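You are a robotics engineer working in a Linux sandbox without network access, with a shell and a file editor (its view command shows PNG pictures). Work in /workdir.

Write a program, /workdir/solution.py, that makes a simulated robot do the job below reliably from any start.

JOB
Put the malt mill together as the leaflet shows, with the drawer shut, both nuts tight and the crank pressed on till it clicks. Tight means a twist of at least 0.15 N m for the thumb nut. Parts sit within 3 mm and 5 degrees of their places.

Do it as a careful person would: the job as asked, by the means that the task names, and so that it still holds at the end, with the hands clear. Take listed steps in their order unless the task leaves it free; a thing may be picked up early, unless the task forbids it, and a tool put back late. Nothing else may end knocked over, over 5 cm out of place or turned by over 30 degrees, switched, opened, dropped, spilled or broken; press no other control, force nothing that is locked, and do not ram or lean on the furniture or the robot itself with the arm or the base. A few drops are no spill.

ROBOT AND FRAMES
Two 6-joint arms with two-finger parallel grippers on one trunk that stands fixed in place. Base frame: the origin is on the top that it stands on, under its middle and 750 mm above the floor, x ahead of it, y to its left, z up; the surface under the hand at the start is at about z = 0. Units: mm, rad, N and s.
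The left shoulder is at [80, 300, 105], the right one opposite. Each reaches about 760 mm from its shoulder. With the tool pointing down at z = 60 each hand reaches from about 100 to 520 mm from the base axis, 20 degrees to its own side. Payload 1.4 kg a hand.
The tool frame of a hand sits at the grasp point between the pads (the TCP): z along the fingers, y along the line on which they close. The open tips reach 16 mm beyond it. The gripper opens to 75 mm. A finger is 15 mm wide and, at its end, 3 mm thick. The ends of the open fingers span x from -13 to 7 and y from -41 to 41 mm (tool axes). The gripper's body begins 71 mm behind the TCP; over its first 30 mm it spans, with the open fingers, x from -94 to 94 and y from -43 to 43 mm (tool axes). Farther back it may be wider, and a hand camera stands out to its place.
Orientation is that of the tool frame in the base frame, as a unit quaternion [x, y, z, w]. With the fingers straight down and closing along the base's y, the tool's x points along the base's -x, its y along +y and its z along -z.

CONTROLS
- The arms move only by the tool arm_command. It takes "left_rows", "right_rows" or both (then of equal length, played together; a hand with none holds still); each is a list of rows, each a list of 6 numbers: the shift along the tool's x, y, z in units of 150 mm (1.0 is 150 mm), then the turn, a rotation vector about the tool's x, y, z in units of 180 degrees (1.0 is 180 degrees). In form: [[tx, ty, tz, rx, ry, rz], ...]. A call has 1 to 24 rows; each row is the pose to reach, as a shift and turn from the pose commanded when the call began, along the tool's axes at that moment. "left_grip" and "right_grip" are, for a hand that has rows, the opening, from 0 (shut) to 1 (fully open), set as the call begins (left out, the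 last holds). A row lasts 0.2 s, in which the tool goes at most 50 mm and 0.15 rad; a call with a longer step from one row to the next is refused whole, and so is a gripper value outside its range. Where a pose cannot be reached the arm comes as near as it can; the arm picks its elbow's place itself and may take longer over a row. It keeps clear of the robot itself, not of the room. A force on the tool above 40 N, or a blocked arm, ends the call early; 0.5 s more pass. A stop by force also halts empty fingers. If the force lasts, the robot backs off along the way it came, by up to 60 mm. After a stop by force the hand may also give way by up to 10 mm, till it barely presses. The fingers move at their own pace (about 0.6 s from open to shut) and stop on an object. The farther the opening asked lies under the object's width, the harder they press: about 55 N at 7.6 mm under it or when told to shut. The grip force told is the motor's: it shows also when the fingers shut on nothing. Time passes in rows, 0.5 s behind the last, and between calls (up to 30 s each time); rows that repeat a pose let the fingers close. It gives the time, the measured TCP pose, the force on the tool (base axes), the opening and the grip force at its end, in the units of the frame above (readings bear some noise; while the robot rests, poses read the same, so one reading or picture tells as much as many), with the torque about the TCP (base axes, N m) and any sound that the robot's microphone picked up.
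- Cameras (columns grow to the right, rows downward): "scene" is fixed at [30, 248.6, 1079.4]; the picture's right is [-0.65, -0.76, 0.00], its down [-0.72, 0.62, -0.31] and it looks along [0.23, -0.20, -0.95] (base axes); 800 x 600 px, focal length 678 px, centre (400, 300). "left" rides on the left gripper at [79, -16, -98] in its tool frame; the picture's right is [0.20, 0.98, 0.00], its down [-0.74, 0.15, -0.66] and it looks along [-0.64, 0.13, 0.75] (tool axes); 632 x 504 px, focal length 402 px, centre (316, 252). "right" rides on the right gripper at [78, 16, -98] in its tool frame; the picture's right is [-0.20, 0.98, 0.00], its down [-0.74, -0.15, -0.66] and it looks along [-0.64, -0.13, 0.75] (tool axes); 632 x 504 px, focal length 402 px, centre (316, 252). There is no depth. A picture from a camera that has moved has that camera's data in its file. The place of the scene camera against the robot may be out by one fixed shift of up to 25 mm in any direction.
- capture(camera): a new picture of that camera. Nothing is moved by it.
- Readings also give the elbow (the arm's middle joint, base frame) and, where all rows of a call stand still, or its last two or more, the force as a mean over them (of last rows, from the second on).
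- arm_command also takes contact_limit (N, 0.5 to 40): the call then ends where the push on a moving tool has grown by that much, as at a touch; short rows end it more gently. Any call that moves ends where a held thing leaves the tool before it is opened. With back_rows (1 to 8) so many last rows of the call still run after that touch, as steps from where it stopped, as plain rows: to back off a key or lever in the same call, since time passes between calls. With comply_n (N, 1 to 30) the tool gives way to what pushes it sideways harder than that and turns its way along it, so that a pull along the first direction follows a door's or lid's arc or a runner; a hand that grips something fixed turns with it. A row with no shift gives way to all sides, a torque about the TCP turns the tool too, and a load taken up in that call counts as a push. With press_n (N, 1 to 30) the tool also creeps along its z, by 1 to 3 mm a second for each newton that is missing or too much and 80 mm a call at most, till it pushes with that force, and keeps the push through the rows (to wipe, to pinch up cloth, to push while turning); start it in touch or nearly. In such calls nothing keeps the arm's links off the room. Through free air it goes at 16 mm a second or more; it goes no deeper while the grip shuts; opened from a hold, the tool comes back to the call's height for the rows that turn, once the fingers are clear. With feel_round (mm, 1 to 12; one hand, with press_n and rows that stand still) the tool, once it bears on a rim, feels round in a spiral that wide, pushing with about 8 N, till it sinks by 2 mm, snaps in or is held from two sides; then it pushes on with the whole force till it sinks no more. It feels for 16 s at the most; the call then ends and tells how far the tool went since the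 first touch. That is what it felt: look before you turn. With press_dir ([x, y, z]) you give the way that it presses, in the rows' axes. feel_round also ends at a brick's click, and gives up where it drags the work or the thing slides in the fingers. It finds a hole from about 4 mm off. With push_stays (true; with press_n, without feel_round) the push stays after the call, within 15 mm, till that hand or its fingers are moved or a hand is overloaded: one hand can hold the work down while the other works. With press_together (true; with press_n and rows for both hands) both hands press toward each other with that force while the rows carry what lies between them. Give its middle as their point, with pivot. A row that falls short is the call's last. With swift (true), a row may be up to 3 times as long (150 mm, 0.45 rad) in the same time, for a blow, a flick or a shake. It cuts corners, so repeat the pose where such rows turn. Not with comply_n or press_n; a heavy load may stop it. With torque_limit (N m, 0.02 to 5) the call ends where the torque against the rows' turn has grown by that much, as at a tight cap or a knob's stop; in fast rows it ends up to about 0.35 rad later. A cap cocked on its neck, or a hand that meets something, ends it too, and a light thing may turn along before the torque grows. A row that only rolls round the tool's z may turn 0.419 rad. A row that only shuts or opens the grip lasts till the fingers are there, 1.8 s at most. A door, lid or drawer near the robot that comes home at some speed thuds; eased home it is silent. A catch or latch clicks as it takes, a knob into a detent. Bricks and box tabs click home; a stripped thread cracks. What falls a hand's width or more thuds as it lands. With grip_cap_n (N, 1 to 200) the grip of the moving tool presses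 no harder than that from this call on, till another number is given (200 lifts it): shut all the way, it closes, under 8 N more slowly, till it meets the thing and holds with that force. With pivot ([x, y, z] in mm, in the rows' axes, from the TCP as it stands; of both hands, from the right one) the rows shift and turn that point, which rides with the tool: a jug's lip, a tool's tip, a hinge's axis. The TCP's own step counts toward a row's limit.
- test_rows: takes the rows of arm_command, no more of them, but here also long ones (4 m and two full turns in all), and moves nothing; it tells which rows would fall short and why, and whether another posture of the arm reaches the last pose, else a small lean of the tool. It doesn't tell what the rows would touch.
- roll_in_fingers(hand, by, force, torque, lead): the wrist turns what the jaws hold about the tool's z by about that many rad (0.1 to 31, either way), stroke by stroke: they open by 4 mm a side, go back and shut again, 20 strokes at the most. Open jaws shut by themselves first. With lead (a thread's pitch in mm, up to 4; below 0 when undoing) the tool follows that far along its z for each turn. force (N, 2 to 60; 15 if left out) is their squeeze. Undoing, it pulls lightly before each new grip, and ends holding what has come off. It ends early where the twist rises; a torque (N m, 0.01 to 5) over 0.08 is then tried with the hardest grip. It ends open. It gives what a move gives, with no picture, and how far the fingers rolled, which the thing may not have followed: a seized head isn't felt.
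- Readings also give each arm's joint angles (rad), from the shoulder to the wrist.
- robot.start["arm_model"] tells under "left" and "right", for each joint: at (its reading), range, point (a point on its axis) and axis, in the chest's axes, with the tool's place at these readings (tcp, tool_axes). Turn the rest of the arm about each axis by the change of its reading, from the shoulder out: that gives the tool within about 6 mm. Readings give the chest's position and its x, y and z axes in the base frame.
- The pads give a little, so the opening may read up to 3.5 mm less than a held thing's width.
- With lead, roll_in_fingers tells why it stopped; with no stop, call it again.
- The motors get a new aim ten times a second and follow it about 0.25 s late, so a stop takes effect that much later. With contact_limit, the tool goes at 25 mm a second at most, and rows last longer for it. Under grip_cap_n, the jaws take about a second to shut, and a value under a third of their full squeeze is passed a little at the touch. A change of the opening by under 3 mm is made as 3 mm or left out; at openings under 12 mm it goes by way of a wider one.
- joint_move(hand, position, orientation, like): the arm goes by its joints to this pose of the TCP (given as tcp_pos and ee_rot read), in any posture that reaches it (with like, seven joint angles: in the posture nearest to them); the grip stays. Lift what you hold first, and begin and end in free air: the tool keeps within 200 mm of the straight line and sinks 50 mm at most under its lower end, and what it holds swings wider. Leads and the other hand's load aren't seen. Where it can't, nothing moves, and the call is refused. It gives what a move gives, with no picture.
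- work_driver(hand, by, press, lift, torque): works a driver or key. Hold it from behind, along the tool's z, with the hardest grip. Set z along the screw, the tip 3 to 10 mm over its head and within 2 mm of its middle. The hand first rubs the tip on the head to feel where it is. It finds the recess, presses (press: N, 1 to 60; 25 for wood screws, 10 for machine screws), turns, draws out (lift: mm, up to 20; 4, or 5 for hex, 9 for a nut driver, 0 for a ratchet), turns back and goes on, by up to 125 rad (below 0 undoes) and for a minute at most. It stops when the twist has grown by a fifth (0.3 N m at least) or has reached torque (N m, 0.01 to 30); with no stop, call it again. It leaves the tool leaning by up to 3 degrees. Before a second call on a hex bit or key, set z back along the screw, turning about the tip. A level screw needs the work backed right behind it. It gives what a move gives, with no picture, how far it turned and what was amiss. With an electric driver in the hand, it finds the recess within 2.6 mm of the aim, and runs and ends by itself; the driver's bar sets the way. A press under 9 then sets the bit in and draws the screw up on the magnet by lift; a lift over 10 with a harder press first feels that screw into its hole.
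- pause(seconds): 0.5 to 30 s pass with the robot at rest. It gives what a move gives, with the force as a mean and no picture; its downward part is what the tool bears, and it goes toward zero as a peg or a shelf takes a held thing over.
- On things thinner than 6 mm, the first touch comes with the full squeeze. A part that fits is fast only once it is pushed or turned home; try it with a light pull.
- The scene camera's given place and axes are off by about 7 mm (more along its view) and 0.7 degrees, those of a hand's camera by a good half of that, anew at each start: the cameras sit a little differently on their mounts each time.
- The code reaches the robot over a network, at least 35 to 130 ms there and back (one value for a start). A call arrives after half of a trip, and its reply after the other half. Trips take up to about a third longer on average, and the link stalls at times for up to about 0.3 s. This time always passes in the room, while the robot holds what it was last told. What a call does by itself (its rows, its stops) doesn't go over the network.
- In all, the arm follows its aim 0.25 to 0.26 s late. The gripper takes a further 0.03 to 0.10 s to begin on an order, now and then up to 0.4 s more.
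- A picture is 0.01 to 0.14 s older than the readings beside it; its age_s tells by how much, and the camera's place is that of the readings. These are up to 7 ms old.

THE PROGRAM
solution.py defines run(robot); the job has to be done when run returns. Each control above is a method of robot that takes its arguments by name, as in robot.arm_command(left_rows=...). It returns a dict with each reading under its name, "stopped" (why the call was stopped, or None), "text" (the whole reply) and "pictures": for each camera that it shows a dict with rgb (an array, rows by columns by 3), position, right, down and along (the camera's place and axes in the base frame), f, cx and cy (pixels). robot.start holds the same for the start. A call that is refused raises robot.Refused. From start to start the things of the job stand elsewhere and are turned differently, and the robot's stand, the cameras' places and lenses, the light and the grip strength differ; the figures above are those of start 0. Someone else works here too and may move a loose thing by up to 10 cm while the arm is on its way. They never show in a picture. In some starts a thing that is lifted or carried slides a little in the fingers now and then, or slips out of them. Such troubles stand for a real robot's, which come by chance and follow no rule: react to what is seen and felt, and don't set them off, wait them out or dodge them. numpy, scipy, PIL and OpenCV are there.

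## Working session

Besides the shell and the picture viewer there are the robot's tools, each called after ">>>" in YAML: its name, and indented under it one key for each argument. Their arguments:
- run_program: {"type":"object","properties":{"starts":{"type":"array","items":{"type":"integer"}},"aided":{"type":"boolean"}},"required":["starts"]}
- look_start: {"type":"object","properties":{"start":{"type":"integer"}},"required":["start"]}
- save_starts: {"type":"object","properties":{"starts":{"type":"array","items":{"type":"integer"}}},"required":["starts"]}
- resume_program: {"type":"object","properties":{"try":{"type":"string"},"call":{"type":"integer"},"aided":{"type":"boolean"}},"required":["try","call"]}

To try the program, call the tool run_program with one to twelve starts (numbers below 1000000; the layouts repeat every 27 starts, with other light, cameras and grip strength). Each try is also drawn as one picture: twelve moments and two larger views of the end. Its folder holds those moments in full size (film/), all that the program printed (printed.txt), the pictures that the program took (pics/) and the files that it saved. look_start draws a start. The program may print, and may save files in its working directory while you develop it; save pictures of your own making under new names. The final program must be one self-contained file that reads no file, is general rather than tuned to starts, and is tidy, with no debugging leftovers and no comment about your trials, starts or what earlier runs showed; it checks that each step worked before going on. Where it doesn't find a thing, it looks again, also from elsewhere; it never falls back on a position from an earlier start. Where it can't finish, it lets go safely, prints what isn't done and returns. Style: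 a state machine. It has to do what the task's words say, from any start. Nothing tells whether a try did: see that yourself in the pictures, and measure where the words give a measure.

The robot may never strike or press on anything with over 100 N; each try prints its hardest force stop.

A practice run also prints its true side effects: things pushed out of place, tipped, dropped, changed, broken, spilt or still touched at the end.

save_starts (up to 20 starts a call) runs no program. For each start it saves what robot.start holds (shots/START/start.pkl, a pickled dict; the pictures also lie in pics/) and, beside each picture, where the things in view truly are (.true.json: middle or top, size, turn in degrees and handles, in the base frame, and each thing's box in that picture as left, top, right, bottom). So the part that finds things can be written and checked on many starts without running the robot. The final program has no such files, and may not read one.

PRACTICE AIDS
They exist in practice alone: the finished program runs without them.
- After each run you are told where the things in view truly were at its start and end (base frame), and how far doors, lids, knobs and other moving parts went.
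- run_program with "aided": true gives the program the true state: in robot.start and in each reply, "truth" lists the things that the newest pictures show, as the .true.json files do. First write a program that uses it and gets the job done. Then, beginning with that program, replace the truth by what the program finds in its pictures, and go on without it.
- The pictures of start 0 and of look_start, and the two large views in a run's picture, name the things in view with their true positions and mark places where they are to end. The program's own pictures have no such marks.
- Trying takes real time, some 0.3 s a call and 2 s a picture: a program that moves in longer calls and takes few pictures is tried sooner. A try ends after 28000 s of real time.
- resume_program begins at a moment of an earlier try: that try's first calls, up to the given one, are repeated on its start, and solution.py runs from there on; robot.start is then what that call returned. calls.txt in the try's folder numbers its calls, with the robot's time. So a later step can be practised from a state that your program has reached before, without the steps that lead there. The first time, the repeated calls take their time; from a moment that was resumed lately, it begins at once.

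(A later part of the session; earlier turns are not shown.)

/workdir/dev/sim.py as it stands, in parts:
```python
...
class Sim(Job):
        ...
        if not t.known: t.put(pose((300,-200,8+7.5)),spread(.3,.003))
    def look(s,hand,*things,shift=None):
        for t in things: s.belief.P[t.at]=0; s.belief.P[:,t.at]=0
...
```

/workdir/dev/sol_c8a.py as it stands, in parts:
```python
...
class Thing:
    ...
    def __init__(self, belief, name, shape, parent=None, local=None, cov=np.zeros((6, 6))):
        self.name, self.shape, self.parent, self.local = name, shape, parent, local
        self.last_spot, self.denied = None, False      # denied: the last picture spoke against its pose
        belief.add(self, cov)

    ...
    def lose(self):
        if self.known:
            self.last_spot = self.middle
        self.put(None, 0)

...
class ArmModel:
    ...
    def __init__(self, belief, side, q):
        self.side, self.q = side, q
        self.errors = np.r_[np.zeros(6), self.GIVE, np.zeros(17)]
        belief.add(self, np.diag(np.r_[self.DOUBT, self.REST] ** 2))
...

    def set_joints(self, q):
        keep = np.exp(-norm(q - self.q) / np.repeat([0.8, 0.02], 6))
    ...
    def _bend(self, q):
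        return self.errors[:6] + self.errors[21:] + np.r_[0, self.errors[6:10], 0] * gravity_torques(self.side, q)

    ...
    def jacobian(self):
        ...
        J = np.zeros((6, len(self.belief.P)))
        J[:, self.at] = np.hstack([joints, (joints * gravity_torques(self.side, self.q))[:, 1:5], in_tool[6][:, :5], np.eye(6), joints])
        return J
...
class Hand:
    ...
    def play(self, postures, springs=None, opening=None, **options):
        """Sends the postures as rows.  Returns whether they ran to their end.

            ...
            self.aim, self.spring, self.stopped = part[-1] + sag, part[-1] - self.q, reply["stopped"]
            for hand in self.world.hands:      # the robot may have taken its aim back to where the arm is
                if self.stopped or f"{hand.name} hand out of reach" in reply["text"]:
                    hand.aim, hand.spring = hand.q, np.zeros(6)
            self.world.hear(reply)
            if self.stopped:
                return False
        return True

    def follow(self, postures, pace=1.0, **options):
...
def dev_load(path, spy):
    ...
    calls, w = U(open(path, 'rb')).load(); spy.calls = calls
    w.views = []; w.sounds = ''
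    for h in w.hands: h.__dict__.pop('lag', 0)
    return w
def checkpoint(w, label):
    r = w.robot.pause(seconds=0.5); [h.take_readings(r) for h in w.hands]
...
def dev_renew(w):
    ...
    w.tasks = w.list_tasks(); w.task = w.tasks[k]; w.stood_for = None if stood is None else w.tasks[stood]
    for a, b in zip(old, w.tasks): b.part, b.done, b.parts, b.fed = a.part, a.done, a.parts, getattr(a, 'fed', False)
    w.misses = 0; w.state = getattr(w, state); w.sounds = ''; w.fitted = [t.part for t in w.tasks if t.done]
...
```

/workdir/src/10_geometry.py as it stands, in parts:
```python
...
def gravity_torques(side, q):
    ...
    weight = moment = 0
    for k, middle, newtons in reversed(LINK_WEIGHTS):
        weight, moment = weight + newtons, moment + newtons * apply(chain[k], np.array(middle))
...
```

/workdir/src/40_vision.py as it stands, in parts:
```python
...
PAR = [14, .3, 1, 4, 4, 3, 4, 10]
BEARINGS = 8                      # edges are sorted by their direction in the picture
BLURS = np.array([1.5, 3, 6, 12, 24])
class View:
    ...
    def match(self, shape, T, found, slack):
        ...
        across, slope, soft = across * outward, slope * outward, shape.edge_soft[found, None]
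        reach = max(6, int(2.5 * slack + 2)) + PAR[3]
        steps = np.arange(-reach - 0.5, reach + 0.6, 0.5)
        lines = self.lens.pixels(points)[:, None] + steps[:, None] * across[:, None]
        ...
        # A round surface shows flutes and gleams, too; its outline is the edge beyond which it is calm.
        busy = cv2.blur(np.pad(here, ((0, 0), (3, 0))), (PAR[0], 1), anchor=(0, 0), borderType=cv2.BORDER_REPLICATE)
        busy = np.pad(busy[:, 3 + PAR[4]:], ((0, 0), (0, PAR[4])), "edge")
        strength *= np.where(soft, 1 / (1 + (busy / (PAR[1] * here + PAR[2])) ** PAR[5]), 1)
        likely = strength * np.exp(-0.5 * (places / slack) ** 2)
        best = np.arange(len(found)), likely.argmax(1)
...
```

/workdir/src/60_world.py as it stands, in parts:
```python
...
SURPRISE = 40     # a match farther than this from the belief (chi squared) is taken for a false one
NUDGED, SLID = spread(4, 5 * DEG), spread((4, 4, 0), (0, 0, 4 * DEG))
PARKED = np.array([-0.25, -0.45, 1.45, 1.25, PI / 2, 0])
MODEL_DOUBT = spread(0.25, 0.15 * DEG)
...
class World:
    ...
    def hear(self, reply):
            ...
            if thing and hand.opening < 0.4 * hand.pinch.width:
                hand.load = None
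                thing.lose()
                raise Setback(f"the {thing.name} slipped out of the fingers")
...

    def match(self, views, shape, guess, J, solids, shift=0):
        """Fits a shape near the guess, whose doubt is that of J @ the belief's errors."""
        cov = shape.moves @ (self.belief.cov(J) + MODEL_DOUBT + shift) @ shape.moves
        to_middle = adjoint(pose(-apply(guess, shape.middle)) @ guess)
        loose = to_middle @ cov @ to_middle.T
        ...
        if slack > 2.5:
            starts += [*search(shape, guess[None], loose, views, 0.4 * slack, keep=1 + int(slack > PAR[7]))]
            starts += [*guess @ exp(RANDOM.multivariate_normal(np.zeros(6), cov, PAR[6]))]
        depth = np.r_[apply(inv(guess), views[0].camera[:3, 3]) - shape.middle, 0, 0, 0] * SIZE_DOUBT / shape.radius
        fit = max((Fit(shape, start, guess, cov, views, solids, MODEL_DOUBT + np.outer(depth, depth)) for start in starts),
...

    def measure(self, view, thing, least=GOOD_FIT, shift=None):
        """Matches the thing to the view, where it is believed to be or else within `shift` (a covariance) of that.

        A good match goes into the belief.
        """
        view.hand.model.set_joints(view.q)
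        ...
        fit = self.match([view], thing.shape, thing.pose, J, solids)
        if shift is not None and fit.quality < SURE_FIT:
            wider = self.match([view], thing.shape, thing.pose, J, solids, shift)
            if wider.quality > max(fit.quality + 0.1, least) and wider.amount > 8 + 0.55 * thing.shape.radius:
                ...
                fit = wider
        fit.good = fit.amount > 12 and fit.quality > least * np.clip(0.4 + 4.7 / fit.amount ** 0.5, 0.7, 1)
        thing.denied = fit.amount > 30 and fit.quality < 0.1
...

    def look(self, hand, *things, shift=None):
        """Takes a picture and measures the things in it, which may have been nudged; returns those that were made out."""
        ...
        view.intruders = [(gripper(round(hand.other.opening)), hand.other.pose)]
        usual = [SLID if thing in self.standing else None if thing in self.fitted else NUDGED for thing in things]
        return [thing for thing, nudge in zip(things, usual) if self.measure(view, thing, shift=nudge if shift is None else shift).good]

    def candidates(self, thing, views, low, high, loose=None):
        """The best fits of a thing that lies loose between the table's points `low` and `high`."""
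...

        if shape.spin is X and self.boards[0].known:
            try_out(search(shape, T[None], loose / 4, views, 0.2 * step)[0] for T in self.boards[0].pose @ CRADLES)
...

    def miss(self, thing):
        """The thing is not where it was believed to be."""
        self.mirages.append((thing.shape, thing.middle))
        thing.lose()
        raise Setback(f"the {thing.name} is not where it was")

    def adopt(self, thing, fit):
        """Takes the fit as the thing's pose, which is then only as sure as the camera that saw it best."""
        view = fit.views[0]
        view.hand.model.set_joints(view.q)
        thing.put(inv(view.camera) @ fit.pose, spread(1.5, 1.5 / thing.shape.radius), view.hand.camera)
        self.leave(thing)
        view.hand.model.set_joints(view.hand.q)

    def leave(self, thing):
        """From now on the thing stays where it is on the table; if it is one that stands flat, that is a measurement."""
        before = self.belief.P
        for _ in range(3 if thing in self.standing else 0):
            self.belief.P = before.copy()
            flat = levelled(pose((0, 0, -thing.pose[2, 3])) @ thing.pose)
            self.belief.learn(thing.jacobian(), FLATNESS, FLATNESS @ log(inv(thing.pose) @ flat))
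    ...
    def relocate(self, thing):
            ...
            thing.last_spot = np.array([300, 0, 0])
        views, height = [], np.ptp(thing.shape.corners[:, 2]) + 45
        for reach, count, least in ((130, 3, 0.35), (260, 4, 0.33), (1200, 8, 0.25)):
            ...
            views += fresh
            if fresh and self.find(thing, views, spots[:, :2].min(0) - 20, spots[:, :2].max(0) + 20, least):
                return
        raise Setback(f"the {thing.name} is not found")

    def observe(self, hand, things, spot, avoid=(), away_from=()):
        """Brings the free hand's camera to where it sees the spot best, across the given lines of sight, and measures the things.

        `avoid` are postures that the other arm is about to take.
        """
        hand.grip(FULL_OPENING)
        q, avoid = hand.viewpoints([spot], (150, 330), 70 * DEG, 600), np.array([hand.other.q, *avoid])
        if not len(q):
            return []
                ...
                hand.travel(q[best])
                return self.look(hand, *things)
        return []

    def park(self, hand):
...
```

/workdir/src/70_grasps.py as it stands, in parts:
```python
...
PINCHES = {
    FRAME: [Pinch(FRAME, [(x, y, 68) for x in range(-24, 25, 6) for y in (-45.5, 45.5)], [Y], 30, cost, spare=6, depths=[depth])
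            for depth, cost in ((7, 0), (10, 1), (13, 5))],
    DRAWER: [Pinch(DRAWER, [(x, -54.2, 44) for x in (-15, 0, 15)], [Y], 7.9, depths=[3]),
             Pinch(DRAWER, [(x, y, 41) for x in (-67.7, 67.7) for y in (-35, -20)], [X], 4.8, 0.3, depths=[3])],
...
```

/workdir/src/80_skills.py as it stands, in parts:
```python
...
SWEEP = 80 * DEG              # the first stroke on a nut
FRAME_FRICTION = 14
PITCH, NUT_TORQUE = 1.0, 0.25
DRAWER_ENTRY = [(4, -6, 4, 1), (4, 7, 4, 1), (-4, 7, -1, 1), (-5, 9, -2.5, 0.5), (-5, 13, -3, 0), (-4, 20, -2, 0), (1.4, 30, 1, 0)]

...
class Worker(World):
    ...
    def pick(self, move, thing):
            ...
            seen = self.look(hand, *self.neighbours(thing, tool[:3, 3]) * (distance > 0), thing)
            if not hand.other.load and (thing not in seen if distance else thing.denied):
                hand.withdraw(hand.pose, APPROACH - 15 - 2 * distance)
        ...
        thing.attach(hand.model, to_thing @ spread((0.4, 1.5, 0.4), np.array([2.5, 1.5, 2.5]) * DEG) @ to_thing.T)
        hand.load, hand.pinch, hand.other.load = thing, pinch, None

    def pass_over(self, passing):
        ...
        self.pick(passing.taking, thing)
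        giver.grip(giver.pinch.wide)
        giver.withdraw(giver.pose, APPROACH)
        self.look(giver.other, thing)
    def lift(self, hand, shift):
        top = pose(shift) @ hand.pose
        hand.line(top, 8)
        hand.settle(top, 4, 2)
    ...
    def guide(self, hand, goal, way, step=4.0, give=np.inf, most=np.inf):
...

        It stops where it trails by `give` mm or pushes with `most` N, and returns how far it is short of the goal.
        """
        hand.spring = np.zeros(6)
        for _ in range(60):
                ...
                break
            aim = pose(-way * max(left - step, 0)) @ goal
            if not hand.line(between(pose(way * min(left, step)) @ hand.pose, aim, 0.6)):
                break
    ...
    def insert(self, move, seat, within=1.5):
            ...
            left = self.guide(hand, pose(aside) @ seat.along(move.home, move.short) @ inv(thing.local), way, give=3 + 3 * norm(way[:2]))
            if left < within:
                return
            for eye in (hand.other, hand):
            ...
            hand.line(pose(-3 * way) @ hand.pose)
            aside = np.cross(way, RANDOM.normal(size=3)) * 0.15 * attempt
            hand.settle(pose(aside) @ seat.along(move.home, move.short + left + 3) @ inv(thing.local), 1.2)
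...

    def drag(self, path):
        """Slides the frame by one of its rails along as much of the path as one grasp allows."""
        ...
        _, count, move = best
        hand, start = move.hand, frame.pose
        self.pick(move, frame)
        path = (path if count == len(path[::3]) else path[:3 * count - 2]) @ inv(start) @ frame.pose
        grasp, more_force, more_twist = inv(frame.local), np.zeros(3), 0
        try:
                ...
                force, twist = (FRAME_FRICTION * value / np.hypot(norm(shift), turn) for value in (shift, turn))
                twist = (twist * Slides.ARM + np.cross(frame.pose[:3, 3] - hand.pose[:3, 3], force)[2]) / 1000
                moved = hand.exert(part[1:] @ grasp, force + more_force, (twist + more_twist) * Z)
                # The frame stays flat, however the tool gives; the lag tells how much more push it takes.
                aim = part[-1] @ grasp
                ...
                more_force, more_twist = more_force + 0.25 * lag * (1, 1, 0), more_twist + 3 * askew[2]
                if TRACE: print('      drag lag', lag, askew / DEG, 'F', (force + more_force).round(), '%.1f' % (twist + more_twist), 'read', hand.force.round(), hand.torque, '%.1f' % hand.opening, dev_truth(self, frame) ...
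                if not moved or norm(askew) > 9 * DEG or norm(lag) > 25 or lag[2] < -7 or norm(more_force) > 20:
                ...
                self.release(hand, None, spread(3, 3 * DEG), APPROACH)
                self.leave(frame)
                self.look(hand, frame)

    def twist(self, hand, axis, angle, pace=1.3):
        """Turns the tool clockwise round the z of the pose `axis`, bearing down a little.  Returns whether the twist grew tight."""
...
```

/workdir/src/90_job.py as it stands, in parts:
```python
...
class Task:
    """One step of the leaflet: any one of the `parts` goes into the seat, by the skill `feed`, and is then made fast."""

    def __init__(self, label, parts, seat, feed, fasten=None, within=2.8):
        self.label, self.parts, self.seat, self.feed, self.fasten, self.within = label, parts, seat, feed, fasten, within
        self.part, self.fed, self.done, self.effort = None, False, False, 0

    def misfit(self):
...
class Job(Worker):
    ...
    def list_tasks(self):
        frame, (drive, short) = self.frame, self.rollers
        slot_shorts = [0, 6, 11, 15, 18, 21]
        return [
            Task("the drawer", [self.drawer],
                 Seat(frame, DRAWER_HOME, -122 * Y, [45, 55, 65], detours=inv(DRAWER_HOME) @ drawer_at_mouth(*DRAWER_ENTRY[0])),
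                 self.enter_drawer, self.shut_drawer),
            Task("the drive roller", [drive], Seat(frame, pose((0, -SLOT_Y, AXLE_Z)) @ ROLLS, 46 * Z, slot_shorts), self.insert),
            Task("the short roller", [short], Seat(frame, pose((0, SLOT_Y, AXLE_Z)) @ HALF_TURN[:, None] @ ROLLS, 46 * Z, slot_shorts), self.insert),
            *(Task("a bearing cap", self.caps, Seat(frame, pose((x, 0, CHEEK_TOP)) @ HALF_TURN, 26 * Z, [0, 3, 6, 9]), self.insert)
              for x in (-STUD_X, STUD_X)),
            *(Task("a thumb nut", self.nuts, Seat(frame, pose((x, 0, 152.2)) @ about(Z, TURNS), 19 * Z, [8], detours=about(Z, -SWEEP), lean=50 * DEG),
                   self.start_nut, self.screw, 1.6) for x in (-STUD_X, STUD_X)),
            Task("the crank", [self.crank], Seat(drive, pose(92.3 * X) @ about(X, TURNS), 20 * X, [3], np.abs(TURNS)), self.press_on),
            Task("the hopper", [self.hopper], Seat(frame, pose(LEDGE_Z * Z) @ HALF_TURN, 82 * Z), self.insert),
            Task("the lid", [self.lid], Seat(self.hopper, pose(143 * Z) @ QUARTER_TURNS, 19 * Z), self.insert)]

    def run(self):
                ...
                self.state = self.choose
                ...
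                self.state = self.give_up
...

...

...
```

```bash
cd /workdir/dev; cat > e91.py <<'E'
from ed import *
# vision
cut(V,"        reach = max(6, int(2.5 * slack + 2)) + PAR[3]","        steps = np.arange(-reach","        reach = max(10, int(2.5 * slack + 6))\n")
cut(V,"        busy = cv2.blur(np.pad(","        likely = strength","""        busy = cv2.blur(here, (14, 1), anchor=(0, 0), borderType=cv2.BORDER_REPLICATE)
        busy = np.pad(busy[:, 4:], ((0, 0), (0, 4)), "edge")
        strength /= 1 + soft * (busy / (0.3 * here + 1)) ** 3
""")
cut(V,"PAR = [","BEARINGS = 8 ","")
cut(W,"    def match(self, views, shape, guess, J, solids, shift=0):","        to_middle =",'''    def match(self, views, shape, guess, J, solids):
        """Fits a shape near the guess, whose doubt is that of J @ the belief's errors."""
        cov = shape.moves @ (self.belief.cov(J) + MODEL_DOUBT) @ shape.moves
''')
cut(W,"            starts += [*search(shape, guess[None]","        depth = np.r_","""            starts += [*search(shape, guess[None], loose, views, 0.4 * slack, keep=1 + int(slack > 10)),
                       *guess @ exp(RANDOM.multivariate_normal(np.zeros(6), cov, 3 * int(slack > 5)))]
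""")
sub(W,"""        A good match goes into the belief.
""","""        A good match goes into the belief.  If it took the shift, the arms' calibration may be to blame as well.
""")
cut(W,"            wider = self.match([view], thing.shape, thing.pose, J, solids, shift)","        fit.good = ","""            before = self.belief.P.copy()
            thing.doubt(shift)
            for hand in self.hands:
                hand.model.doubt()
            wider = self.match([view], thing.shape, thing.pose, J, solids)
            if wider.quality > max(fit.quality + 0.1, least) and wider.amount > 8 + 0.55 * thing.shape.radius:
                fit = wider
            else:
                self.belief.P = before
""")
cut(W,"        usual = [SLID if thing in","    def candidates(",'''        return [thing for thing in things if self.measure(view, thing, shift=self.usual_shift(thing) if shift is None else shift).good]

    def usual_shift(self, thing):
        """How the thing may have moved unnoticed."""
        if isinstance(thing.parent, ArmModel):
            return adjoint(inv(thing.local)) @ SLIPPED @ adjoint(inv(thing.local)).T
        return SLID if thing in self.standing else None if thing in self.fitted else NUDGED

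''')
sub(W,"NUDGED, SLID = spread(4, 5 * DEG), spread((4, 4, 0), (0, 0, 4 * DEG))\n","NUDGED, SLID, SLIPPED = spread(4, 5 * DEG), spread((4, 4, 0), (0, 0, 4 * DEG)), spread((3, 0.3, 3), np.array([2, 5, 2]) * DEG)\n")
# belief
sub(B,"        self.last_spot, self.denied = None, False      # denied: the last picture spoke against its pose\n",
"""        self.last_pose = None
        self.denied = False       # the last picture spoke against its pose
        self.confirmed = False    # it was missed from near by, but then made out from afar
""")
sub(B,"            self.last_spot = self.middle\n","            self.last_pose = self.pose\n")
sub(B,"        self.side, self.q = side, q\n","        self.side, self.q, self.burden = side, q, 0\n")
sub(B,"""    def set_joints(self, q):""","""    def doubt(self):
        foot = slice(self.at.start + 10, self.at.start + 13)
        self.belief.P[foot, foot] += np.diag([2.0, 2.0, 1.5]) ** 2

    def set_joints(self, q):""")
sub(B,"np.r_[0, self.errors[6:10], 0] * gravity_torques(self.side, q)","np.r_[0, self.errors[6:10], 0] * gravity_torques(self.side, q, self.burden)")
sub(B,"(joints * gravity_torques(self.side, self.q))","(joints * gravity_torques(self.side, self.q, self.burden))")
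E
python3 e91.py; cd ..; grep -n "last_spot\|gravity_torques" src/*.py dev/*.py | grep -v "^dev/\(sol\|e[0-9]\)"
```

```text
src/10_geometry.py:173:def gravity_torques(side, q):
src/30_belief.py:144:        return self.errors[:6] + self.errors[21:] + np.r_[0, self.errors[6:10], 0] * gravity_torques(self.side, q, self.burden)
src/30_belief.py:168:        J[:, self.at] = np.hstack([joints, (joints * gravity_torques(self.side, self.q, self.burden))[:, 1:5], in_tool[6][:, :5], np.eye(6), joints])
src/60_world.py:216:        if fits and thing.last_spot is None:
src/60_world.py:217:            thing.last_spot = apply(fits[0].pose, thing.shape.middle)
src/60_world.py:319:        if thing.last_spot is None:
src/60_world.py:320:            thing.last_spot = np.array([300, 0, 0])
src/60_world.py:323:            spots = TABLE_SPOTS[norm(TABLE_SPOTS[:, :2] - thing.last_spot[:2]) < reach + thing.shape.radius / 2]
```

```bash
cd /workdir/dev; cat > e92.py <<'E'
from ed import *
Q='10_geometry.py'
cut(Q,"def gravity_torques(side, q):","    for k, middle",'''def gravity_torques(side, q, burden):
    """What the arm's own weight, and `burden` N at the TCP, put on each joint, in N m."""
    chain, torques = links(side, q), np.zeros(np.shape(q))
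    weight, moment = burden, burden * chain[-1][..., :3, 3]
''')
sub(M,"""            for hand in self.world.hands:      # the robot may have taken its aim back to where the arm is
                if self.stopped or f"{hand.name} hand out of reach" in reply["text"]:
                    hand.aim, hand.spring = hand.q, np.zeros(6)
            self.world.hear(reply)
            if self.stopped:
                return False
        return True
""","""            halted = [hand for hand in self.world.hands if self.stopped or f"{hand.name} hand out of reach" in reply["text"]]
            for hand in halted:      # the robot has taken its aim back to where the arm is
                hand.aim, hand.spring = hand.q, np.zeros(6)
            self.world.hear(reply)
            if self in halted:
                break
        return not self.stopped
""")
sub(M,'Sends the postures as rows.  Returns whether they ran to their end.','Sends the postures as rows.  Returns whether they ran without a stop.')
sub(W,"""                hand.load = None
                thing.lose()""","""                hand.load, hand.model.burden = None, 0
                thing.lose()""")
sub(W,"""        if fits and thing.last_spot is None:
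            thing.last_spot = apply(fits[0].pose, thing.shape.middle)
""","""        if fits and thing.last_pose is None:
            thing.last_pose = fits[0].pose
""")
sub(W,"""        if shape.spin is X and self.boards[0].known:""","""        if thing.last_pose is not None and norm(thing.last_pose[:2, 3] - self.frame.last_place) < 120:
            try_out([thing.last_pose, search(shape, thing.last_pose[None], loose / 4, views, 0.2 * step)[0]])
        if shape.spin is X and self.boards[0].known:""".replace(" and norm(thing.last_pose[:2, 3] - self.frame.last_place) < 120",""))
cut(W,"    def miss(self, thing):","    def adopt(",'''    def miss(self, thing):
        """The thing has not been made out where it was believed to be; unless a look from afar shows it, it is lost."""
        thing.confirmed = not thing.confirmed and self.confirm(thing)
        if not thing.confirmed:
            self.mirages.append((thing.shape, thing.middle))
            thing.lose()
        raise Setback(f"the {thing.name} is not where it was")

    def confirm(self, thing):
        """Looks at a thing from afar, allowing for a small move.  Returns whether it was clearly made out."""
        sights, spot = [], thing.middle
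        for hand in 2 * sorted((hand for hand in self.hands if not hand.load), key=lambda hand: -hand.side * spot[1]):
            if not hand.other.load:
                self.park(hand.other)
            if self.observe(hand, [thing], spot, away_from=sights, afar=True):
                return True
            sights.append(unit(spot - hand.camera.pose[:3, 3]))
        return False

''')
cut(W,"        if thing.last_spot is None:","        views, height =","        last = pose(300 * X) if thing.last_pose is None else thing.last_pose\n")
sub(W,"norm(TABLE_SPOTS[:, :2] - thing.last_spot[:2])","norm(TABLE_SPOTS[:, :2] - last[:2, 3])")
sub(W,"""spots[:, :2].max(0) + 20, least):
                return
""","""spots[:, :2].max(0) + 20, least):
                if thing is self.frame and last[:3, 0] @ thing.pose[:3, 0] < 0:      # it looks much the same from behind
                    thing.relabel(HALF_TURN[1])
                return
""")
sub(W,"def observe(self, hand, things, spot, avoid=(), away_from=()):","def observe(self, hand, things, spot, avoid=(), away_from=(), afar=False):")
sub(W,"""        `avoid` are postures that the other arm is about to take.
""","""        `avoid` are postures that the other arm is about to take.  From `afar` it takes in a whole thing, and allows for more of a move.
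""")
sub(W,"""        q, avoid = hand.viewpoints([spot], (150, 330), 70 * DEG, 600), np.array([hand.other.q, *avoid])
""","""        q = hand.viewpoints([spot], np.array([150, 330]) + afar * things[0].shape.radius, (50 if afar else 70) * DEG, 600)
        avoid = np.array([hand.other.q, *avoid])
""")
sub(W,"""                return self.look(hand, *things)
        return []
""","""                return self.look(hand, *things, afar=afar)
        return []
""")
cut(W,"    def look(self, hand, *things, shift=None):","    def candidates(",'''    def look(self, hand, *things, afar=False):
        """Takes a picture and measures the things in it, which may have been nudged; returns those that were made out."""
        view = hand.snap()
        view.intruders = [(gripper(round(hand.other.opening)), hand.other.pose)]
        return [thing for thing in things
                if self.measure(view, thing, *((SURE_FIT, 9 * self.nudge(thing)) if afar else (GOOD_FIT, self.nudge(thing)))).good]

    def nudge(self, thing):
        """How the thing may have moved unnoticed, as a covariance."""
        if isinstance(thing.parent, ArmModel):
            return adjoint(inv(thing.local)) @ SLIPPED @ adjoint(inv(thing.local)).T
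        return SLID if thing in self.standing else 0 * NUDGED if thing in self.fitted else NUDGED

''')
sub(W,"def measure(self, view, thing, least=GOOD_FIT, shift=None):","def measure(self, view, thing, least, shift=0):")
sub(W,"if shift is not None and fit.quality < SURE_FIT:","if np.any(shift) and fit.quality < SURE_FIT:")
# grasps
cut(G,"    FRAME: [Pinch(FRAME, [(x, y, 68)","    DRAWER: [Pinch(","""    FRAME: [Pinch(FRAME, [(x, y, 68) for x in range(-24, 25, 6) for y in (-45.5, 45.5)], [Y], 30, 0.5, spare=6, depths=[7]),
            Pinch(FRAME, [(x, y, 90) for x in (-53.2, 53.2) for y in (-12, 0, 12)], [X], 21.7, spare=7, depths=[8])],
""")
# skills
sub(K,"""            if not hand.other.load and (thing not in seen if distance else thing.denied):""","""            if not hand.other.load and (thing not in seen if distance and not thing.confirmed else thing.denied):""")
sub(K,"""        hand.load, hand.pinch, hand.other.load = thing, pinch, None
""","""        hand.load, hand.pinch, hand.other.load, thing.confirmed = thing, pinch, None, False
""")
sub(K,"""        top = pose(shift) @ hand.pose
""","""        top, hand.model.burden = pose(shift) @ hand.pose, WEIGHTS.get(hand.load.shape, 1.5)
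""")
sub(K,"""        giver.grip(giver.pinch.wide)
""","""        giver.model.burden, giver.other.model.burden = 0, giver.model.burden
        giver.grip(giver.pinch.wide)
""")
sub(K,"""        hand.load = None
        hand.grip(hand.pinch.loose)""","""        hand.load, hand.model.burden = None, 0
        hand.grip(hand.pinch.loose)""")
sub(K,"FRAME_FRICTION = 14\n","FRAME_FRICTION = 14\nWEIGHTS = {DRIVE_ROLLER: 5.4, SHORT_ROLLER: 5.1, HOPPER: 3}\n")
sub(K,"""        It stops where it trails by `give` mm or pushes with `most` N, and returns how far it is short of the goal.
""","""        It stops where it trails by `give` mm or pushes with `most` N, and returns how far it is short of the goal.
        With a `give`, it also yields to the sides.
""")
sub(K,"""            aim = pose(-way * max(left - step, 0)) @ goal
""","""            if np.isfinite(give):
                hand.spring = hand.spring * 3.5 / max(norm(np.cross(hand.lag, way)), 3.5)
            aim = pose(-way * max(left - step, 0)) @ goal
""")
cut(K,"            if left < within:\n","            aside = np.cross(",'''            if left < within + (seat.shorts.max() - move.short) * (attempt > 0):
                return
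            hand.relax()
            hand.line(pose(-3 * way) @ hand.pose)
            for eye in (hand.other, hand):
                self.look(eye, *dict.fromkeys([self.frame, seat.base, thing]))
            if TRACE: print('    caught', log(inv(seat.along(move.home, move.short + left + 3)) @ thing.pose) * np.repeat([1, 57.3], 3))
''')
cut(K,"    def drag(self, path):","        hand, start = move.hand, frame.pose",'''    def best_haul(self, path):
        """The Move that takes the frame farthest along the path, and how many of the path's poses it gets through."""
        best = -np.inf, NO_MOVE, 0
        for hand, pinch in itertools.product(self.hands, PINCHES[FRAME]):
            costs = pick_costs(hand, self.frame, pinch, self.frame.pose @ pinch.tools, need=3) + pinch.cost
            for grasp, cost in zip(pinch.tools[np.isfinite(costs)], costs[np.isfinite(costs)]):
                strains, q = strain(hand, path[:, None] @ grasp @ back(np.array([0, APPROACH])))
                count = np.isfinite(np.cumsum(strains)).sum()
                if count > 2 and count / 3 - cost > best[0]:
                    count = np.cumprod(hand.clearance(q[:count, 0], pinch.wide, [*self.mill, hand.other]) > 5).sum()
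                    gain = count / 3 - cost - 0.2 * strains[:count].max(initial=0)
                    if count > 2 and gain > best[0]:
                        best = gain, Move(cost, hand, pinch, grasp, None, 0), count
        return best[1:]

    def drag(self, move, path):
        """Slides the frame along the path."""
        frame = self.frame
''')
sub(K,"        path = (path if count == len(path[::3]) else path[:3 * count - 2]) @ inv(start) @ frame.pose\n","        path = path @ inv(start) @ frame.pose\n")
sub(K,"""                twist = (twist * Slides.ARM + np.cross(frame.pose[:3, 3] - hand.pose[:3, 3], force)[2]) / 1000
                moved = hand.exert(part[1:] @ grasp, force + more_force, (twist + more_twist) * Z)
""","""                lever = frame.pose[:3, 3] + 65 * Z - hand.pose[:3, 3]      # pushed as if this low, it does not tip
                torque = (twist * Slides.ARM * Z + np.cross(lever, force + more_force)) / 1000 + more_twist * Z
                moved = hand.exert(part[1:] @ grasp, force + more_force, torque)
""")
sub(K,"'%.1f' % (twist + more_twist), 'read'","torque, 'read'")
sub(K,"""                self.leave(frame)
                self.look(hand, frame)
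""","""                self.leave(frame)
                if not self.look(hand, frame):
                    self.confirm(frame)
""")
# job
sub(J,"""        if far < 12 and turn < 7 * DEG:
            self.stand, self.stood_for = None, self.task
            return self.choose
        self.drag(slides.path(slides.nearest(self.stand)))
        return self.choose
""","""        path = slides.path(slides.nearest(self.stand))
        move, count = self.best_haul(path) if far > 12 or turn > 7 * DEG else (NO_MOVE, 0)
        if TRACE and count: print('   haul', move.hand.name, '%.1f' % move.cost, move.grasp[:3, 3], lean(self.frame.pose @ move.grasp), count, len(path))
        if count:
            self.drag(move, path[:count])
        else:
            self.stand, self.stood_for = None, self.task
        return self.choose
""")
sub(J,'''by the skill `feed`, and is then made fast."""

    def __init__(self, label, parts, seat, feed, fasten=None, within=2.8):''','''by the skill `feed`, and is then made fast.

    It counts as seated `within` so many mm and degrees.
    """

    def __init__(self, label, parts, seat, feed, fasten=None, within=(2.8, 4.5)):''')
sub(J,"self.enter_drawer, self.shut_drawer),","self.enter_drawer, self.shut_drawer, (2.4, 4.5)),")
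cut(J,'            Task("the drive roller"','            *(Task("a bearing cap"','''            *(Task("the " + roller.name, [roller], Seat(frame, pose((0, y, AXLE_Z)) @ turns[:, None] @ ROLLS, 46 * Z, [0, 6, 11, 15, 18, 21]),
                   self.insert, within=(6, 8))      # a roller that is not home hangs far higher
              for roller, y, turns in ((drive, -SLOT_Y, HALF_TURN[:1]), (short, SLOT_Y, HALF_TURN))),
''')
sub(J,"        slot_shorts = [0, 6, 11, 15, 18, 21]\n","")
sub(J,"self.start_nut, self.screw, 1.6)","self.start_nut, self.screw, (2, 8))")
sub(J,"HALF_TURN, 82 * Z), self.insert)","HALF_TURN, 82 * Z, [0, 4]), self.insert)")
sub(J,"QUARTER_TURNS, 19 * Z), self.insert)","QUARTER_TURNS, 19 * Z, [0, 2]), self.insert)")
sub(J,"far < 0.7 * task.within and turn < 3 * DEG and","far < 0.7 * task.within[0] and turn < 0.7 * task.within[1] * DEG and")
sub(J,"if far > task.within or turn > 4.5 * DEG:","if far > task.within[0] or turn > task.within[1] * DEG:")
sub(J,"""            if not part.known:
                self.relocate(part)
""","""            if not part.known:
                self.relocate(part)
                if norm(part.middle - self.frame.middle) < 100 and part.middle[2] > 25:
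                    part.attach(self.frame)
""")
E
python3 e92.py; cd ..; ./build.sh 0; sed -i 's/def look(s,hand,\*things,shift=None)/def look(s,hand,*things,afar=False)/; s/def drag(s,path): print(.   drag.,len(path)\*5); Job.drag(s,path)//' dev/sim.py; cat dev/summ.py
```

```text
import sys,re
for f in sys.argv[1:]:
    out=''
    for l in open(f):
        l=l.rstrip()
        if l.startswith('=='): out+='\n'+l[10:]+':'
        elif m:=re.match(r'\s+stand \[\s*(\S+)\s+(\S+)\s*\] (\S+)',l): out+=' @%d,%d,%d'%tuple(float(x) for x in m.groups())
        elif m:=re.match(r'\s+fetch (\w+).*? (\S+) (left|right) .*lean (\d+) (\S+)',l): out+=' %s%s%s/%s%s'%(m[1][:3],m[3][0].upper(),m[2],m[4],'*' if m[5]=='stopover' else '')
        elif m:=re.match(r'\s+stroke (\w)\w+ (\d+)',l): out+='(%s%s)'%m.groups()
        elif m:=re.match(r'\s+regrasp (\S+) stopover (\S+) passing (\S+)',l): out+='[%s s%s p%s]'%m.groups()
        elif re.match(r'\s+drag \d',l): out+='d'
        elif re.match(r'\s+\d+ s',l): out+=l
        elif not l.startswith('   ') and 'put together' not in l: out+=' !'+l[:70]
    print(out)
```

```bash
cd /workdir/dev; cat > e93.py <<'E'
from ed import *
sub(J,"self.part, self.fed, self.done, self.effort = None, False, False, 0","self.part, self.fed, self.fast, self.done, self.effort = None, False, False, False, 0")
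sub(J,"and self.state == self.choose and not self.task.done","and self.state in (self.choose, self.fasten) and not self.task.done")
sub(J,"""            return self.fasten if task.fasten else self.check
        task.parts""","""            return self.check
        task.parts""")
sub(J,"""                self.relocate(part)
                if norm(part.middle - self.frame.middle) < 100 and part.middle[2] > 25:
                    part.attach(self.frame)
""","""                self.relocate(part)
""")
sub(W,"""                    thing.relabel(HALF_TURN[1])
                return
""","""                    thing.relabel(HALF_TURN[1])
                if thing is not self.frame and norm((thing.middle - self.frame.middle)[:2]) < 150 and thing.middle[2] > 45 + thing.shape.radius / 3:
                    thing.attach(self.frame)
                return
""")
sub(J,"        task.fed = True\n","        task.fed, task.fast = True, not task.fasten\n")
sub(J,"""        self.task.fasten(self.task.part, self.task.misfit()[0])
""","""        self.task.effort += 3
        self.task.fasten(self.task.part, self.task.misfit()[0])
        self.task.fast = True
""")
cut(J,"        if not sights:\n","        if part.shape.spin is X:",'''        if not sights:
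            task.fed = False
            self.relocate(part)
        home, far, turn = task.misfit()
        if TRACE: print('   check', k, len(sights), log(inv(task.seat.base.pose @ home) @ part.pose) * np.repeat([1, 57.3], 3))
        if far > task.within[0] or turn > task.within[1] * DEG or not task.fast:
            aside = norm(np.cross((task.seat.base.pose @ home - part.pose)[:3, 3], task.seat.way_in))
            task.fed = bool(task.fasten) and aside < 5 and far < 0.7 * task.seat.length and turn < 15 * DEG
            if task.fed:
                return self.fasten
            raise Setback(f"it sits {far:.0f} mm and {turn / DEG:.0f} degrees off")
        part.attach(self.frame)
''')
sub(J,"        task.done = True\n","        task.fed = task.done = True\n")
sub(H,"b.part, b.done, b.parts, b.fed = a.part, a.done, a.parts, getattr(a, 'fed', False)","b.part, b.done, b.parts, b.fed, b.fast = a.part, a.done, a.parts, a.fed, getattr(a, 'fast', a.done)")
sub(H,"    w.views = []; w.sounds = ''\n","    w.views = []; w.sounds = ''\n    for t in w.things + [h.camera for h in w.hands]: t.__dict__.setdefault('last_pose', None); t.__dict__.setdefault('confirmed', False)\n    for h in w.hands: h.model.__dict__.setdefault('burden', 0)\n")
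E
python3 e93.py; cd ..; ./build.sh 0; cd dev; sed -i 's/^    return U(open(f,.rb.)).load()\[1\]/    w=U(open(f,"rb")).load()[1]\n    for h in w.hands: h.model.__dict__.setdefault("burden",0)\n    return w/' ck.py; cat > t8.py <<'E'
from ck import *
import time
for run,call in (('048_start1',176),('048_start7',196),('048_start1',149),('048_start7',152),('048_start3',153),('048_start19',128)):
    w=ck(run,call); f=w.frame
    sl=Slides(w.obstacles(w.mill),f.pose); path=sl.path(sl.nearest(w.stand) if w.stand is not None else w.work_stand(sl)); t0=time.time(); m,c=w.best_haul(path)
    print(run,m.hand.name,m.cost,m.grasp[:3,3],lean(f.pose@m.grasp),c,len(path),time.time()-t0)
E
export OMP_NUM_THREADS=1 OPENBLAS_NUM_THREADS=1; python3 t8.py
```

```text
048_start1 right 0.4494935833890026 [-53.2   9.9  97.7] 15 12 12 1.074120044708252
048_start7 right 0.47325101758846805 [53.2  8.9 97.4] 23 9 9 0.1902027130126953
048_start1 left 0.4695019702807318 [53.2 14.1 97.7] 15 28 28 0.18842792510986328
048_start7 right 0.49743170531434777 [53.2  8.9 97.4] 22 25 25 0.24222373962402344
048_start3 right 0.7280061804274838 [ 53.2 -15.1  97.4] 23 44 44 0.35341954231262207
048_start19 right 0.6278196714378447 [ 53.2 -15.1  97.4] 22 49 49 0.35199522972106934
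```

```bash
cd /workdir/dev; cat > e94.py <<'E'
from ed import *
sub(W,"""                if thing is not self.frame and norm((thing.middle - self.frame.middle)[:2]) < 150 and thing.middle[2] > 45 + thing.shape.radius / 3:
                    thing.attach(self.frame)
""","")
sub(J,"""        part.attach(self.frame)
        if part.shape.spin is X:""","""        if part.shape.spin is X:""")
sub(J,"""        if far > task.within[0] or turn >""","""        if far < task.seat.length + 10:
            part.attach(self.frame)
        if far > task.within[0] or turn >""")
E
python3 e94.py; cd ..; ./build.sh 0; cd dev; sed -i "s/        elif re.match(r'\\\\s+drag \\\\d',l): out+='d'/        elif re.match(r'\\\\s+haul',l): out+='d'/" summ.py; export OMP_NUM_THREADS=1 OPENBLAS_NUM_THREADS=1; python3 -u sim.py "[13,18,23,24]" > s1.txt 2>&1 & python3 -u sim.py "[25,26,19,1]" > s2.txt 2>&1; wait; python3 summ.py s1.txt s2.txt
```

```text
13: @334,56,-75d draL1.3/23 @194,16,-15d driR0.9/8 shoL2.5/30 capR2.0/15 capR2.3/15 nutR2.1/30(l115) nutR11.5/7*[inf s10.0 pinf] nutR7.0/30*[inf s6.1 pinf] nutR1.4/22(l135) craR2.9/30 hopL1.7/45 lidL1.6/38   61 s
18: @197,-3,75d draL1.4/15 @197,-3,-14d driR0.9/8 shoL2.8/31 capR1.6/15 capR1.8/15 nutR2.2/30(l105) nutR1.6/23(r135) craR2.8/22 hopL1.7/45 lidL1.4/38   27 s
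23: @307,71,-103d draL6.8/15*[inf s4.6 pinf] !the drawer: the left arm finds no free way[inf s4.6 pinf] draL1.9/45 @187,41,-2d driR1.0/8 shoL2.1/15 capR1.8/15 capR2.0/23 nutL1.9/23(l119) nutR1.7/22(l140) craR3.0/30 hopL1.5/45 lidL1.5/38   45 s
24: @352,-103,-98d draL1.4/15 @302,-93,-38d driR0.9/8 shoR3.1/0 capR1.7/15 capR5.3/0[inf s4.9 pinf] capR1.5/15 nutR1.5/15(r140) nutR1.6/15(r140) craR2.9/22 hopR2.0/45 lidL2.0/45   36 s

25: @320,107,-66d draL1.3/0 @180,47,-6d driR1.1/0 shoL2.2/15 capR2.0/23 capR2.2/22 nutL1.8/23(l124) nutR1.7/23(l140) craR3.0/30 hopL1.7/45 lidL1.5/38   39 s
26: @183,-13,82d draL1.9/8 @213,-13,-17d driR0.9/8 shoL2.8/31 capR1.7/15 capR1.8/15 nutL2.0/23(l105) nutR1.6/15(r135) craR2.8/22 hopL1.8/45 lidL1.4/38   27 s
19: @351,-4,-92 draL2.9/22 @191,-4,-12d driR1.0/8 shoL2.8/31 capR1.8/15 capR7.0/0*[inf s53.5 p5.4] nutR2.2/30(l105) nutR11.5/22*[inf s10.2 pinf] nutR7.0/38*[inf s5.9 pinf] nutR1.4/23(r140) craR2.8/22 hopL1.7/45 lidL1.6/38   66 s
1: @187,24,63d draL1.6/15 @207,-6,-17d driR0.9/8 shoL2.8/30 capR1.6/15 capR1.8/23 nutL2.1/23(l110) nutR1.6/15(r135) craR2.8/22 hopL1.8/45 lidL1.5/38   29 s
```

```bash
cd /workdir; cp solution.py dev/sol_c9a.py
```

```text
(no output)
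```

>>> run_program:
  starts: [40,46,28,34,12]
  aided: true

```text
start 40: the program ran to its end; ended at 1758 s after 915 calls; force stops 0; side effects: none; picture: runs/049_start40/film.png
truly, at the start (base frame, mm): malt mill frame middle [284.0, 56.0, 77.0], turned -55.0 degrees; short roller middle [265.0, -217.0, 30.0], turned -90.0 degrees; drive roller middle [288.0, -282.0, 30.0], turned -90.0 degrees; bearing cap middle [440.0, -150.0, 28.0], turned -90.0 degrees; bearing cap middle [366.0, -96.0, 16.0], turned -96.0 degrees; mill hopper middle [430.0, 265.0, 80.0], turned -90.0 degrees; hopper lid middle [467.0, 505.0, 28.0], turned 3.0 degrees; grist drawer middle [252.0, 367.0, 36.0], turned 63.0 degrees; thumb nut middle [438.0, -90.0, 10.0], turned -179.0 degrees; thumb nut middle [339.0, -150.0, 16.0], turned 44.0 degrees; mill crank middle [442.0, -294.0, 19.0], turned 0.0 degrees; hopper board middle [350.0, 340.0, 9.0], turned -90.0 degrees; roller board middle [350.0, -225.0, 20.0], turned -90.0 degrees; malt mill leaflet middle [635.0, 163.0, 133.0], turned -90.0 degrees
truly, at the end (base frame, mm): malt mill frame middle [193.0, 19.0, 77.0], turned -21.0 degrees; short roller middle [199.0, 34.0, 108.0], turned -111.0 degrees; bearing cap middle [144.0, 38.0, 130.0], turned -22.0 degrees; mill hopper middle [430.0, 265.0, 80.0], turned -90.0 degrees; hopper lid middle [467.0, 505.0, 28.0], turned 3.0 degrees; grist drawer middle [183.0, -6.0, 38.0], turned -22.0 degrees; mill crank middle [441.0, -294.0, 19.0], turned 0.0 degrees; hopper board middle [350.0, 340.0, 9.0], turned -90.0 degrees; roller board middle [350.0, -224.0, 20.0], turned -90.0 degrees
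the drawer: the drawer is not where it was
a thumb nut: the fingers missed the nut
a thumb nut: it sits 296 mm and 82 degrees off
a thumb nut: the nut 2 is not where it was
a thumb nut: the nut 2 is not where it was
a thumb nut: the nut 2 is not where it was
a thumb nut: the nut 2 is not where it was
a thumb nut: the nut 2 is not where it was
a thumb nut: the nut 2 is not where it was
a thumb nut: the nut 2 is not found
Not done: a thumb nut, the crank, the hopper, the lid.

start 46: the program ran to its end; ended at 785 s after 415 calls; force stops 0; side effects: none; picture: runs/049_start46/film.png
truly, at the start (base frame, mm): malt mill frame middle [361.0, -4.0, 77.0], turned -93.0 degrees; short roller middle [265.0, -267.0, 30.0], turned -90.0 degrees; drive roller middle [288.0, -332.0, 30.0], turned -90.0 degrees; bearing cap middle [424.0, -236.0, 28.0], turned 179.0 degrees; bearing cap middle [243.0, -392.0, 19.0], turned -90.0 degrees; mill hopper middle [447.0, 223.0, 80.0], turned -89.0 degrees; hopper lid middle [482.0, 457.0, 29.0], turned -83.0 degrees; grist drawer middle [289.0, 289.0, 36.0], turned 179.0 degrees; thumb nut middle [231.0, -139.0, 10.0], turned 5.0 degrees; thumb nut middle [308.0, -220.0, 16.0], turned 179.0 degrees; mill crank middle [442.0, -344.0, 19.0], turned 0.0 degrees; roller board middle [350.0, -275.0, 20.0], turned -90.0 degrees; hopper board middle [365.0, 297.0, 9.0], turned -89.0 degrees; malt mill leaflet middle [648.0, -13.0, 133.0], turned -89.0 degrees
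truly, at the end (base frame, mm): malt mill frame middle [189.0, 5.0, 77.0], turned -14.0 degrees; short roller middle [194.0, 21.0, 108.0], turned -104.0 degrees; drive roller middle [208.0, -17.0, 108.0], turned -104.0 degrees; bearing cap middle [364.0, -430.0, 11.0], turned -92.0 degrees; bearing cap middle [344.0, -292.0, 19.0], turned -66.0 degrees; mill hopper middle [447.0, 223.0, 80.0], turned -89.0 degrees; hopper lid middle [482.0, 457.0, 29.0], turned -83.0 degrees; grist drawer middle [182.0, -20.0, 38.0], turned -14.0 degrees; thumb nut middle [231.0, -139.0, 10.0], turned 5.0 degrees; thumb nut middle [241.0, -221.0, 16.0], turned -173.0 degrees; mill crank middle [441.0, -344.0, 19.0], turned 0.0 degrees; hopper board middle [365.0, 297.0, 9.0], turned -89.0 degrees; roller board middle [350.0, -275.0, 20.0], turned -90.0 degrees
the drawer: the drawer slipped out of the fingers
a bearing cap: the cap 1 slipped out of the fingers
a bearing cap: the cap 1 slipped out of the fingers
a bearing cap: the fingers missed the cap 1
a bearing cap: the fingers missed the cap 1
a bearing cap: the fingers missed the cap 1
a bearing cap: the cap 1 slipped out of the fingers
a bearing cap: the right arm was held up on its way
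a bearing cap: the cap 2 slipped out of the fingers
a bearing cap: the cap 1 slipped out of the fingers
Not done: a bearing cap, a bearing cap, a thumb nut, a thumb nut, the crank, the hopper, the lid.

start 28: the program ran to its end; ended at 1527 s after 770 calls; force stops 0; side effects: none; picture: runs/049_start28/film.png
truly, at the start (base frame, mm): malt mill frame middle [297.0, 4.0, 77.0], turned 33.0 degrees; short roller middle [264.0, -264.0, 30.0], turned -88.0 degrees; drive roller middle [289.0, -328.0, 30.0], turned -88.0 degrees; bearing cap middle [417.0, -175.0, 27.0], turned 93.0 degrees; bearing cap middle [438.0, -246.0, 28.0], turned -88.0 degrees; mill hopper middle [436.0, 211.0, 80.0], turned -87.0 degrees; hopper lid middle [459.0, 430.0, 32.0], turned 64.0 degrees; grist drawer middle [257.0, 231.0, 36.0], turned 119.0 degrees; thumb nut middle [225.0, -391.0, 16.0], turned 46.0 degrees; thumb nut middle [267.0, -172.0, 16.0], turned -107.0 degrees; mill crank middle [443.0, -335.0, 19.0], turned 2.0 degrees; hopper board middle [353.0, 283.0, 9.0], turned -87.0 degrees; roller board middle [349.0, -269.0, 20.0], turned -88.0 degrees; malt mill leaflet middle [631.0, -94.0, 133.0], turned -89.0 degrees
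truly, at the end (base frame, mm): malt mill frame middle [229.0, 1.0, 77.0], turned -21.0 degrees; short roller middle [235.0, 17.0, 108.0], turned -111.0 degrees; drive roller middle [245.0, -22.0, 108.0], turned -111.0 degrees; bearing cap middle [179.0, 20.0, 130.0], turned 159.0 degrees; bearing cap middle [279.0, -18.0, 130.0], turned -21.0 degrees; mill hopper middle [423.0, 264.0, 80.0], turned -86.0 degrees; hopper lid middle [459.0, 430.0, 32.0], turned 64.0 degrees; grist drawer middle [219.0, -27.0, 38.0], turned -21.0 degrees; thumb nut middle [209.0, 9.0, 128.0], turned 8.0 degrees; thumb nut middle [180.0, 20.0, 154.0], turned -71.0 degrees; mill crank middle [443.0, -335.0, 19.0], turned 2.0 degrees; roller board middle [349.0, -269.0, 20.0], turned -88.0 degrees; hopper board middle [353.0, 283.0, 9.0], turned -87.0 degrees
a thumb nut: the fingers missed the nut
a thumb nut: it sits 197 mm and 87 degrees off
a thumb nut: the nut 2 is not where it was
a thumb nut: the nut 2 is not where it was
a thumb nut: the nut 2 is not where it was
a thumb nut: the nut 2 is not where it was
a thumb nut: the nut 2 is not where it was
a thumb nut: the nut 2 is not where it was
a thumb nut: the nut 2 is not where it was
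a thumb nut: the nut 2 is not where it was
a thumb nut: the nut 2 is not where it was
a thumb nut: the nut 2 is not where it was
Not done: a thumb nut, the crank, the hopper, the lid.

start 34: the program ran to its end; ended at 1414 s after 814 calls; force stops 0; side effects: none; picture: runs/049_start34/film.png
truly, at the start (base frame, mm): malt mill frame middle [290.0, -48.0, 77.0], turned -154.0 degrees; short roller middle [206.0, -319.0, 30.0], turned -90.0 degrees; drive roller middle [229.0, -384.0, 30.0], turned -90.0 degrees; bearing cap middle [352.0, -283.0, 24.0], turned 169.0 degrees; bearing cap middle [387.0, -197.0, 16.0], turned 96.0 degrees; mill hopper middle [357.0, 123.0, 80.0], turned -1.0 degrees; hopper lid middle [440.0, 363.0, 29.0], turned -33.0 degrees; grist drawer middle [202.0, 198.0, 36.0], turned -93.0 degrees; thumb nut middle [164.0, -436.0, 16.0], turned 93.0 degrees; thumb nut middle [266.0, -275.0, 16.0], turned 96.0 degrees; mill crank middle [382.0, -395.0, 19.0], turned 0.0 degrees; roller board middle [291.0, -326.0, 20.0], turned -90.0 degrees; hopper board middle [286.0, 223.0, 9.0], turned -93.0 degrees; malt mill leaflet middle [574.0, -37.0, 133.0], turned -92.0 degrees
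truly, at the end (base frame, mm): hopper lid middle [272.0, -63.0, 243.0], turned -131.0 degrees; grist drawer middle [257.0, -80.0, 38.0], turned -41.0 degrees; roller board middle [291.0, -326.0, 20.0], turned -90.0 degrees; hopper board middle [286.0, 223.0, 9.0], turned -93.0 degrees
a thumb nut: the nut 2 is not where it was
a thumb nut: the nut 2 is not where it was
The mill is put together.

start 12: the program ran to its end; ended at 2538 s after 1274 calls; force stops 0; side effects: none; picture: runs/049_start12/film.png
truly, at the start (base frame, mm): malt mill frame middle [268.0, -46.0, 77.0], turned -153.0 degrees; drive roller middle [239.0, -379.0, 30.0], turned -91.0 degrees; bearing cap middle [396.0, -215.0, 24.0], turned 46.0 degrees; bearing cap middle [221.0, -505.0, 16.0], turned -107.0 degrees; mill hopper middle [359.0, 151.0, 80.0], turned -95.0 degrees; hopper lid middle [374.0, 305.0, 36.0], turned -95.0 degrees; grist drawer middle [201.0, 212.0, 36.0], turned -95.0 degrees; thumb nut middle [142.0, -230.0, 9.0], turned 4.0 degrees; thumb nut middle [288.0, -219.0, 16.0], turned -34.0 degrees; mill crank middle [392.0, -392.0, 19.0], turned -1.0 degrees; roller board middle [301.0, -322.0, 20.0], turned -91.0 degrees; hopper board middle [287.0, 233.0, 9.0], turned -95.0 degrees; malt mill leaflet middle [587.0, -73.0, 133.0], turned -93.0 degrees
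truly, at the end (base frame, mm): malt mill frame middle [246.0, -60.0, 77.0], turned -22.0 degrees; short roller middle [251.0, -45.0, 108.0], turned 68.0 degrees; drive roller middle [261.0, -84.0, 108.0], turned -112.0 degrees; bearing cap middle [197.0, -40.0, 130.0], turned 158.0 degrees; bearing cap middle [296.0, -80.0, 130.0], turned -22.0 degrees; mill hopper middle [359.0, 151.0, 80.0], turned -95.0 degrees; hopper lid middle [374.0, 305.0, 36.0], turned -95.0 degrees; grist drawer middle [234.0, -90.0, 38.0], turned -21.0 degrees; thumb nut middle [142.0, -230.0, 9.0], turned 4.0 degrees; thumb nut middle [197.0, -40.0, 154.0], turned 15.0 degrees; roller board middle [301.0, -322.0, 20.0], turned -91.0 degrees; hopper board middle [287.0, 233.0, 9.0], turned -95.0 degrees
a thumb nut: the nut 2 is not found
a thumb nut: the nut 2 is not found
a thumb nut: the nut 2 is not where it was
a thumb nut: the nut 2 is not found
a thumb nut: the nut 2 is not found
a thumb nut: the nut 2 is not found
a thumb nut: the nut 2 is not found
a thumb nut: the nut 2 is not found
a thumb nut: the nut 2 is not found
a thumb nut: the nut 2 is not found
a thumb nut: the nut 2 is not found
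a thumb nut: the nut 2 is not found
a thumb nut: the nut 2 is not found
Not done: a thumb nut, the crank, the hopper, the lid.
```

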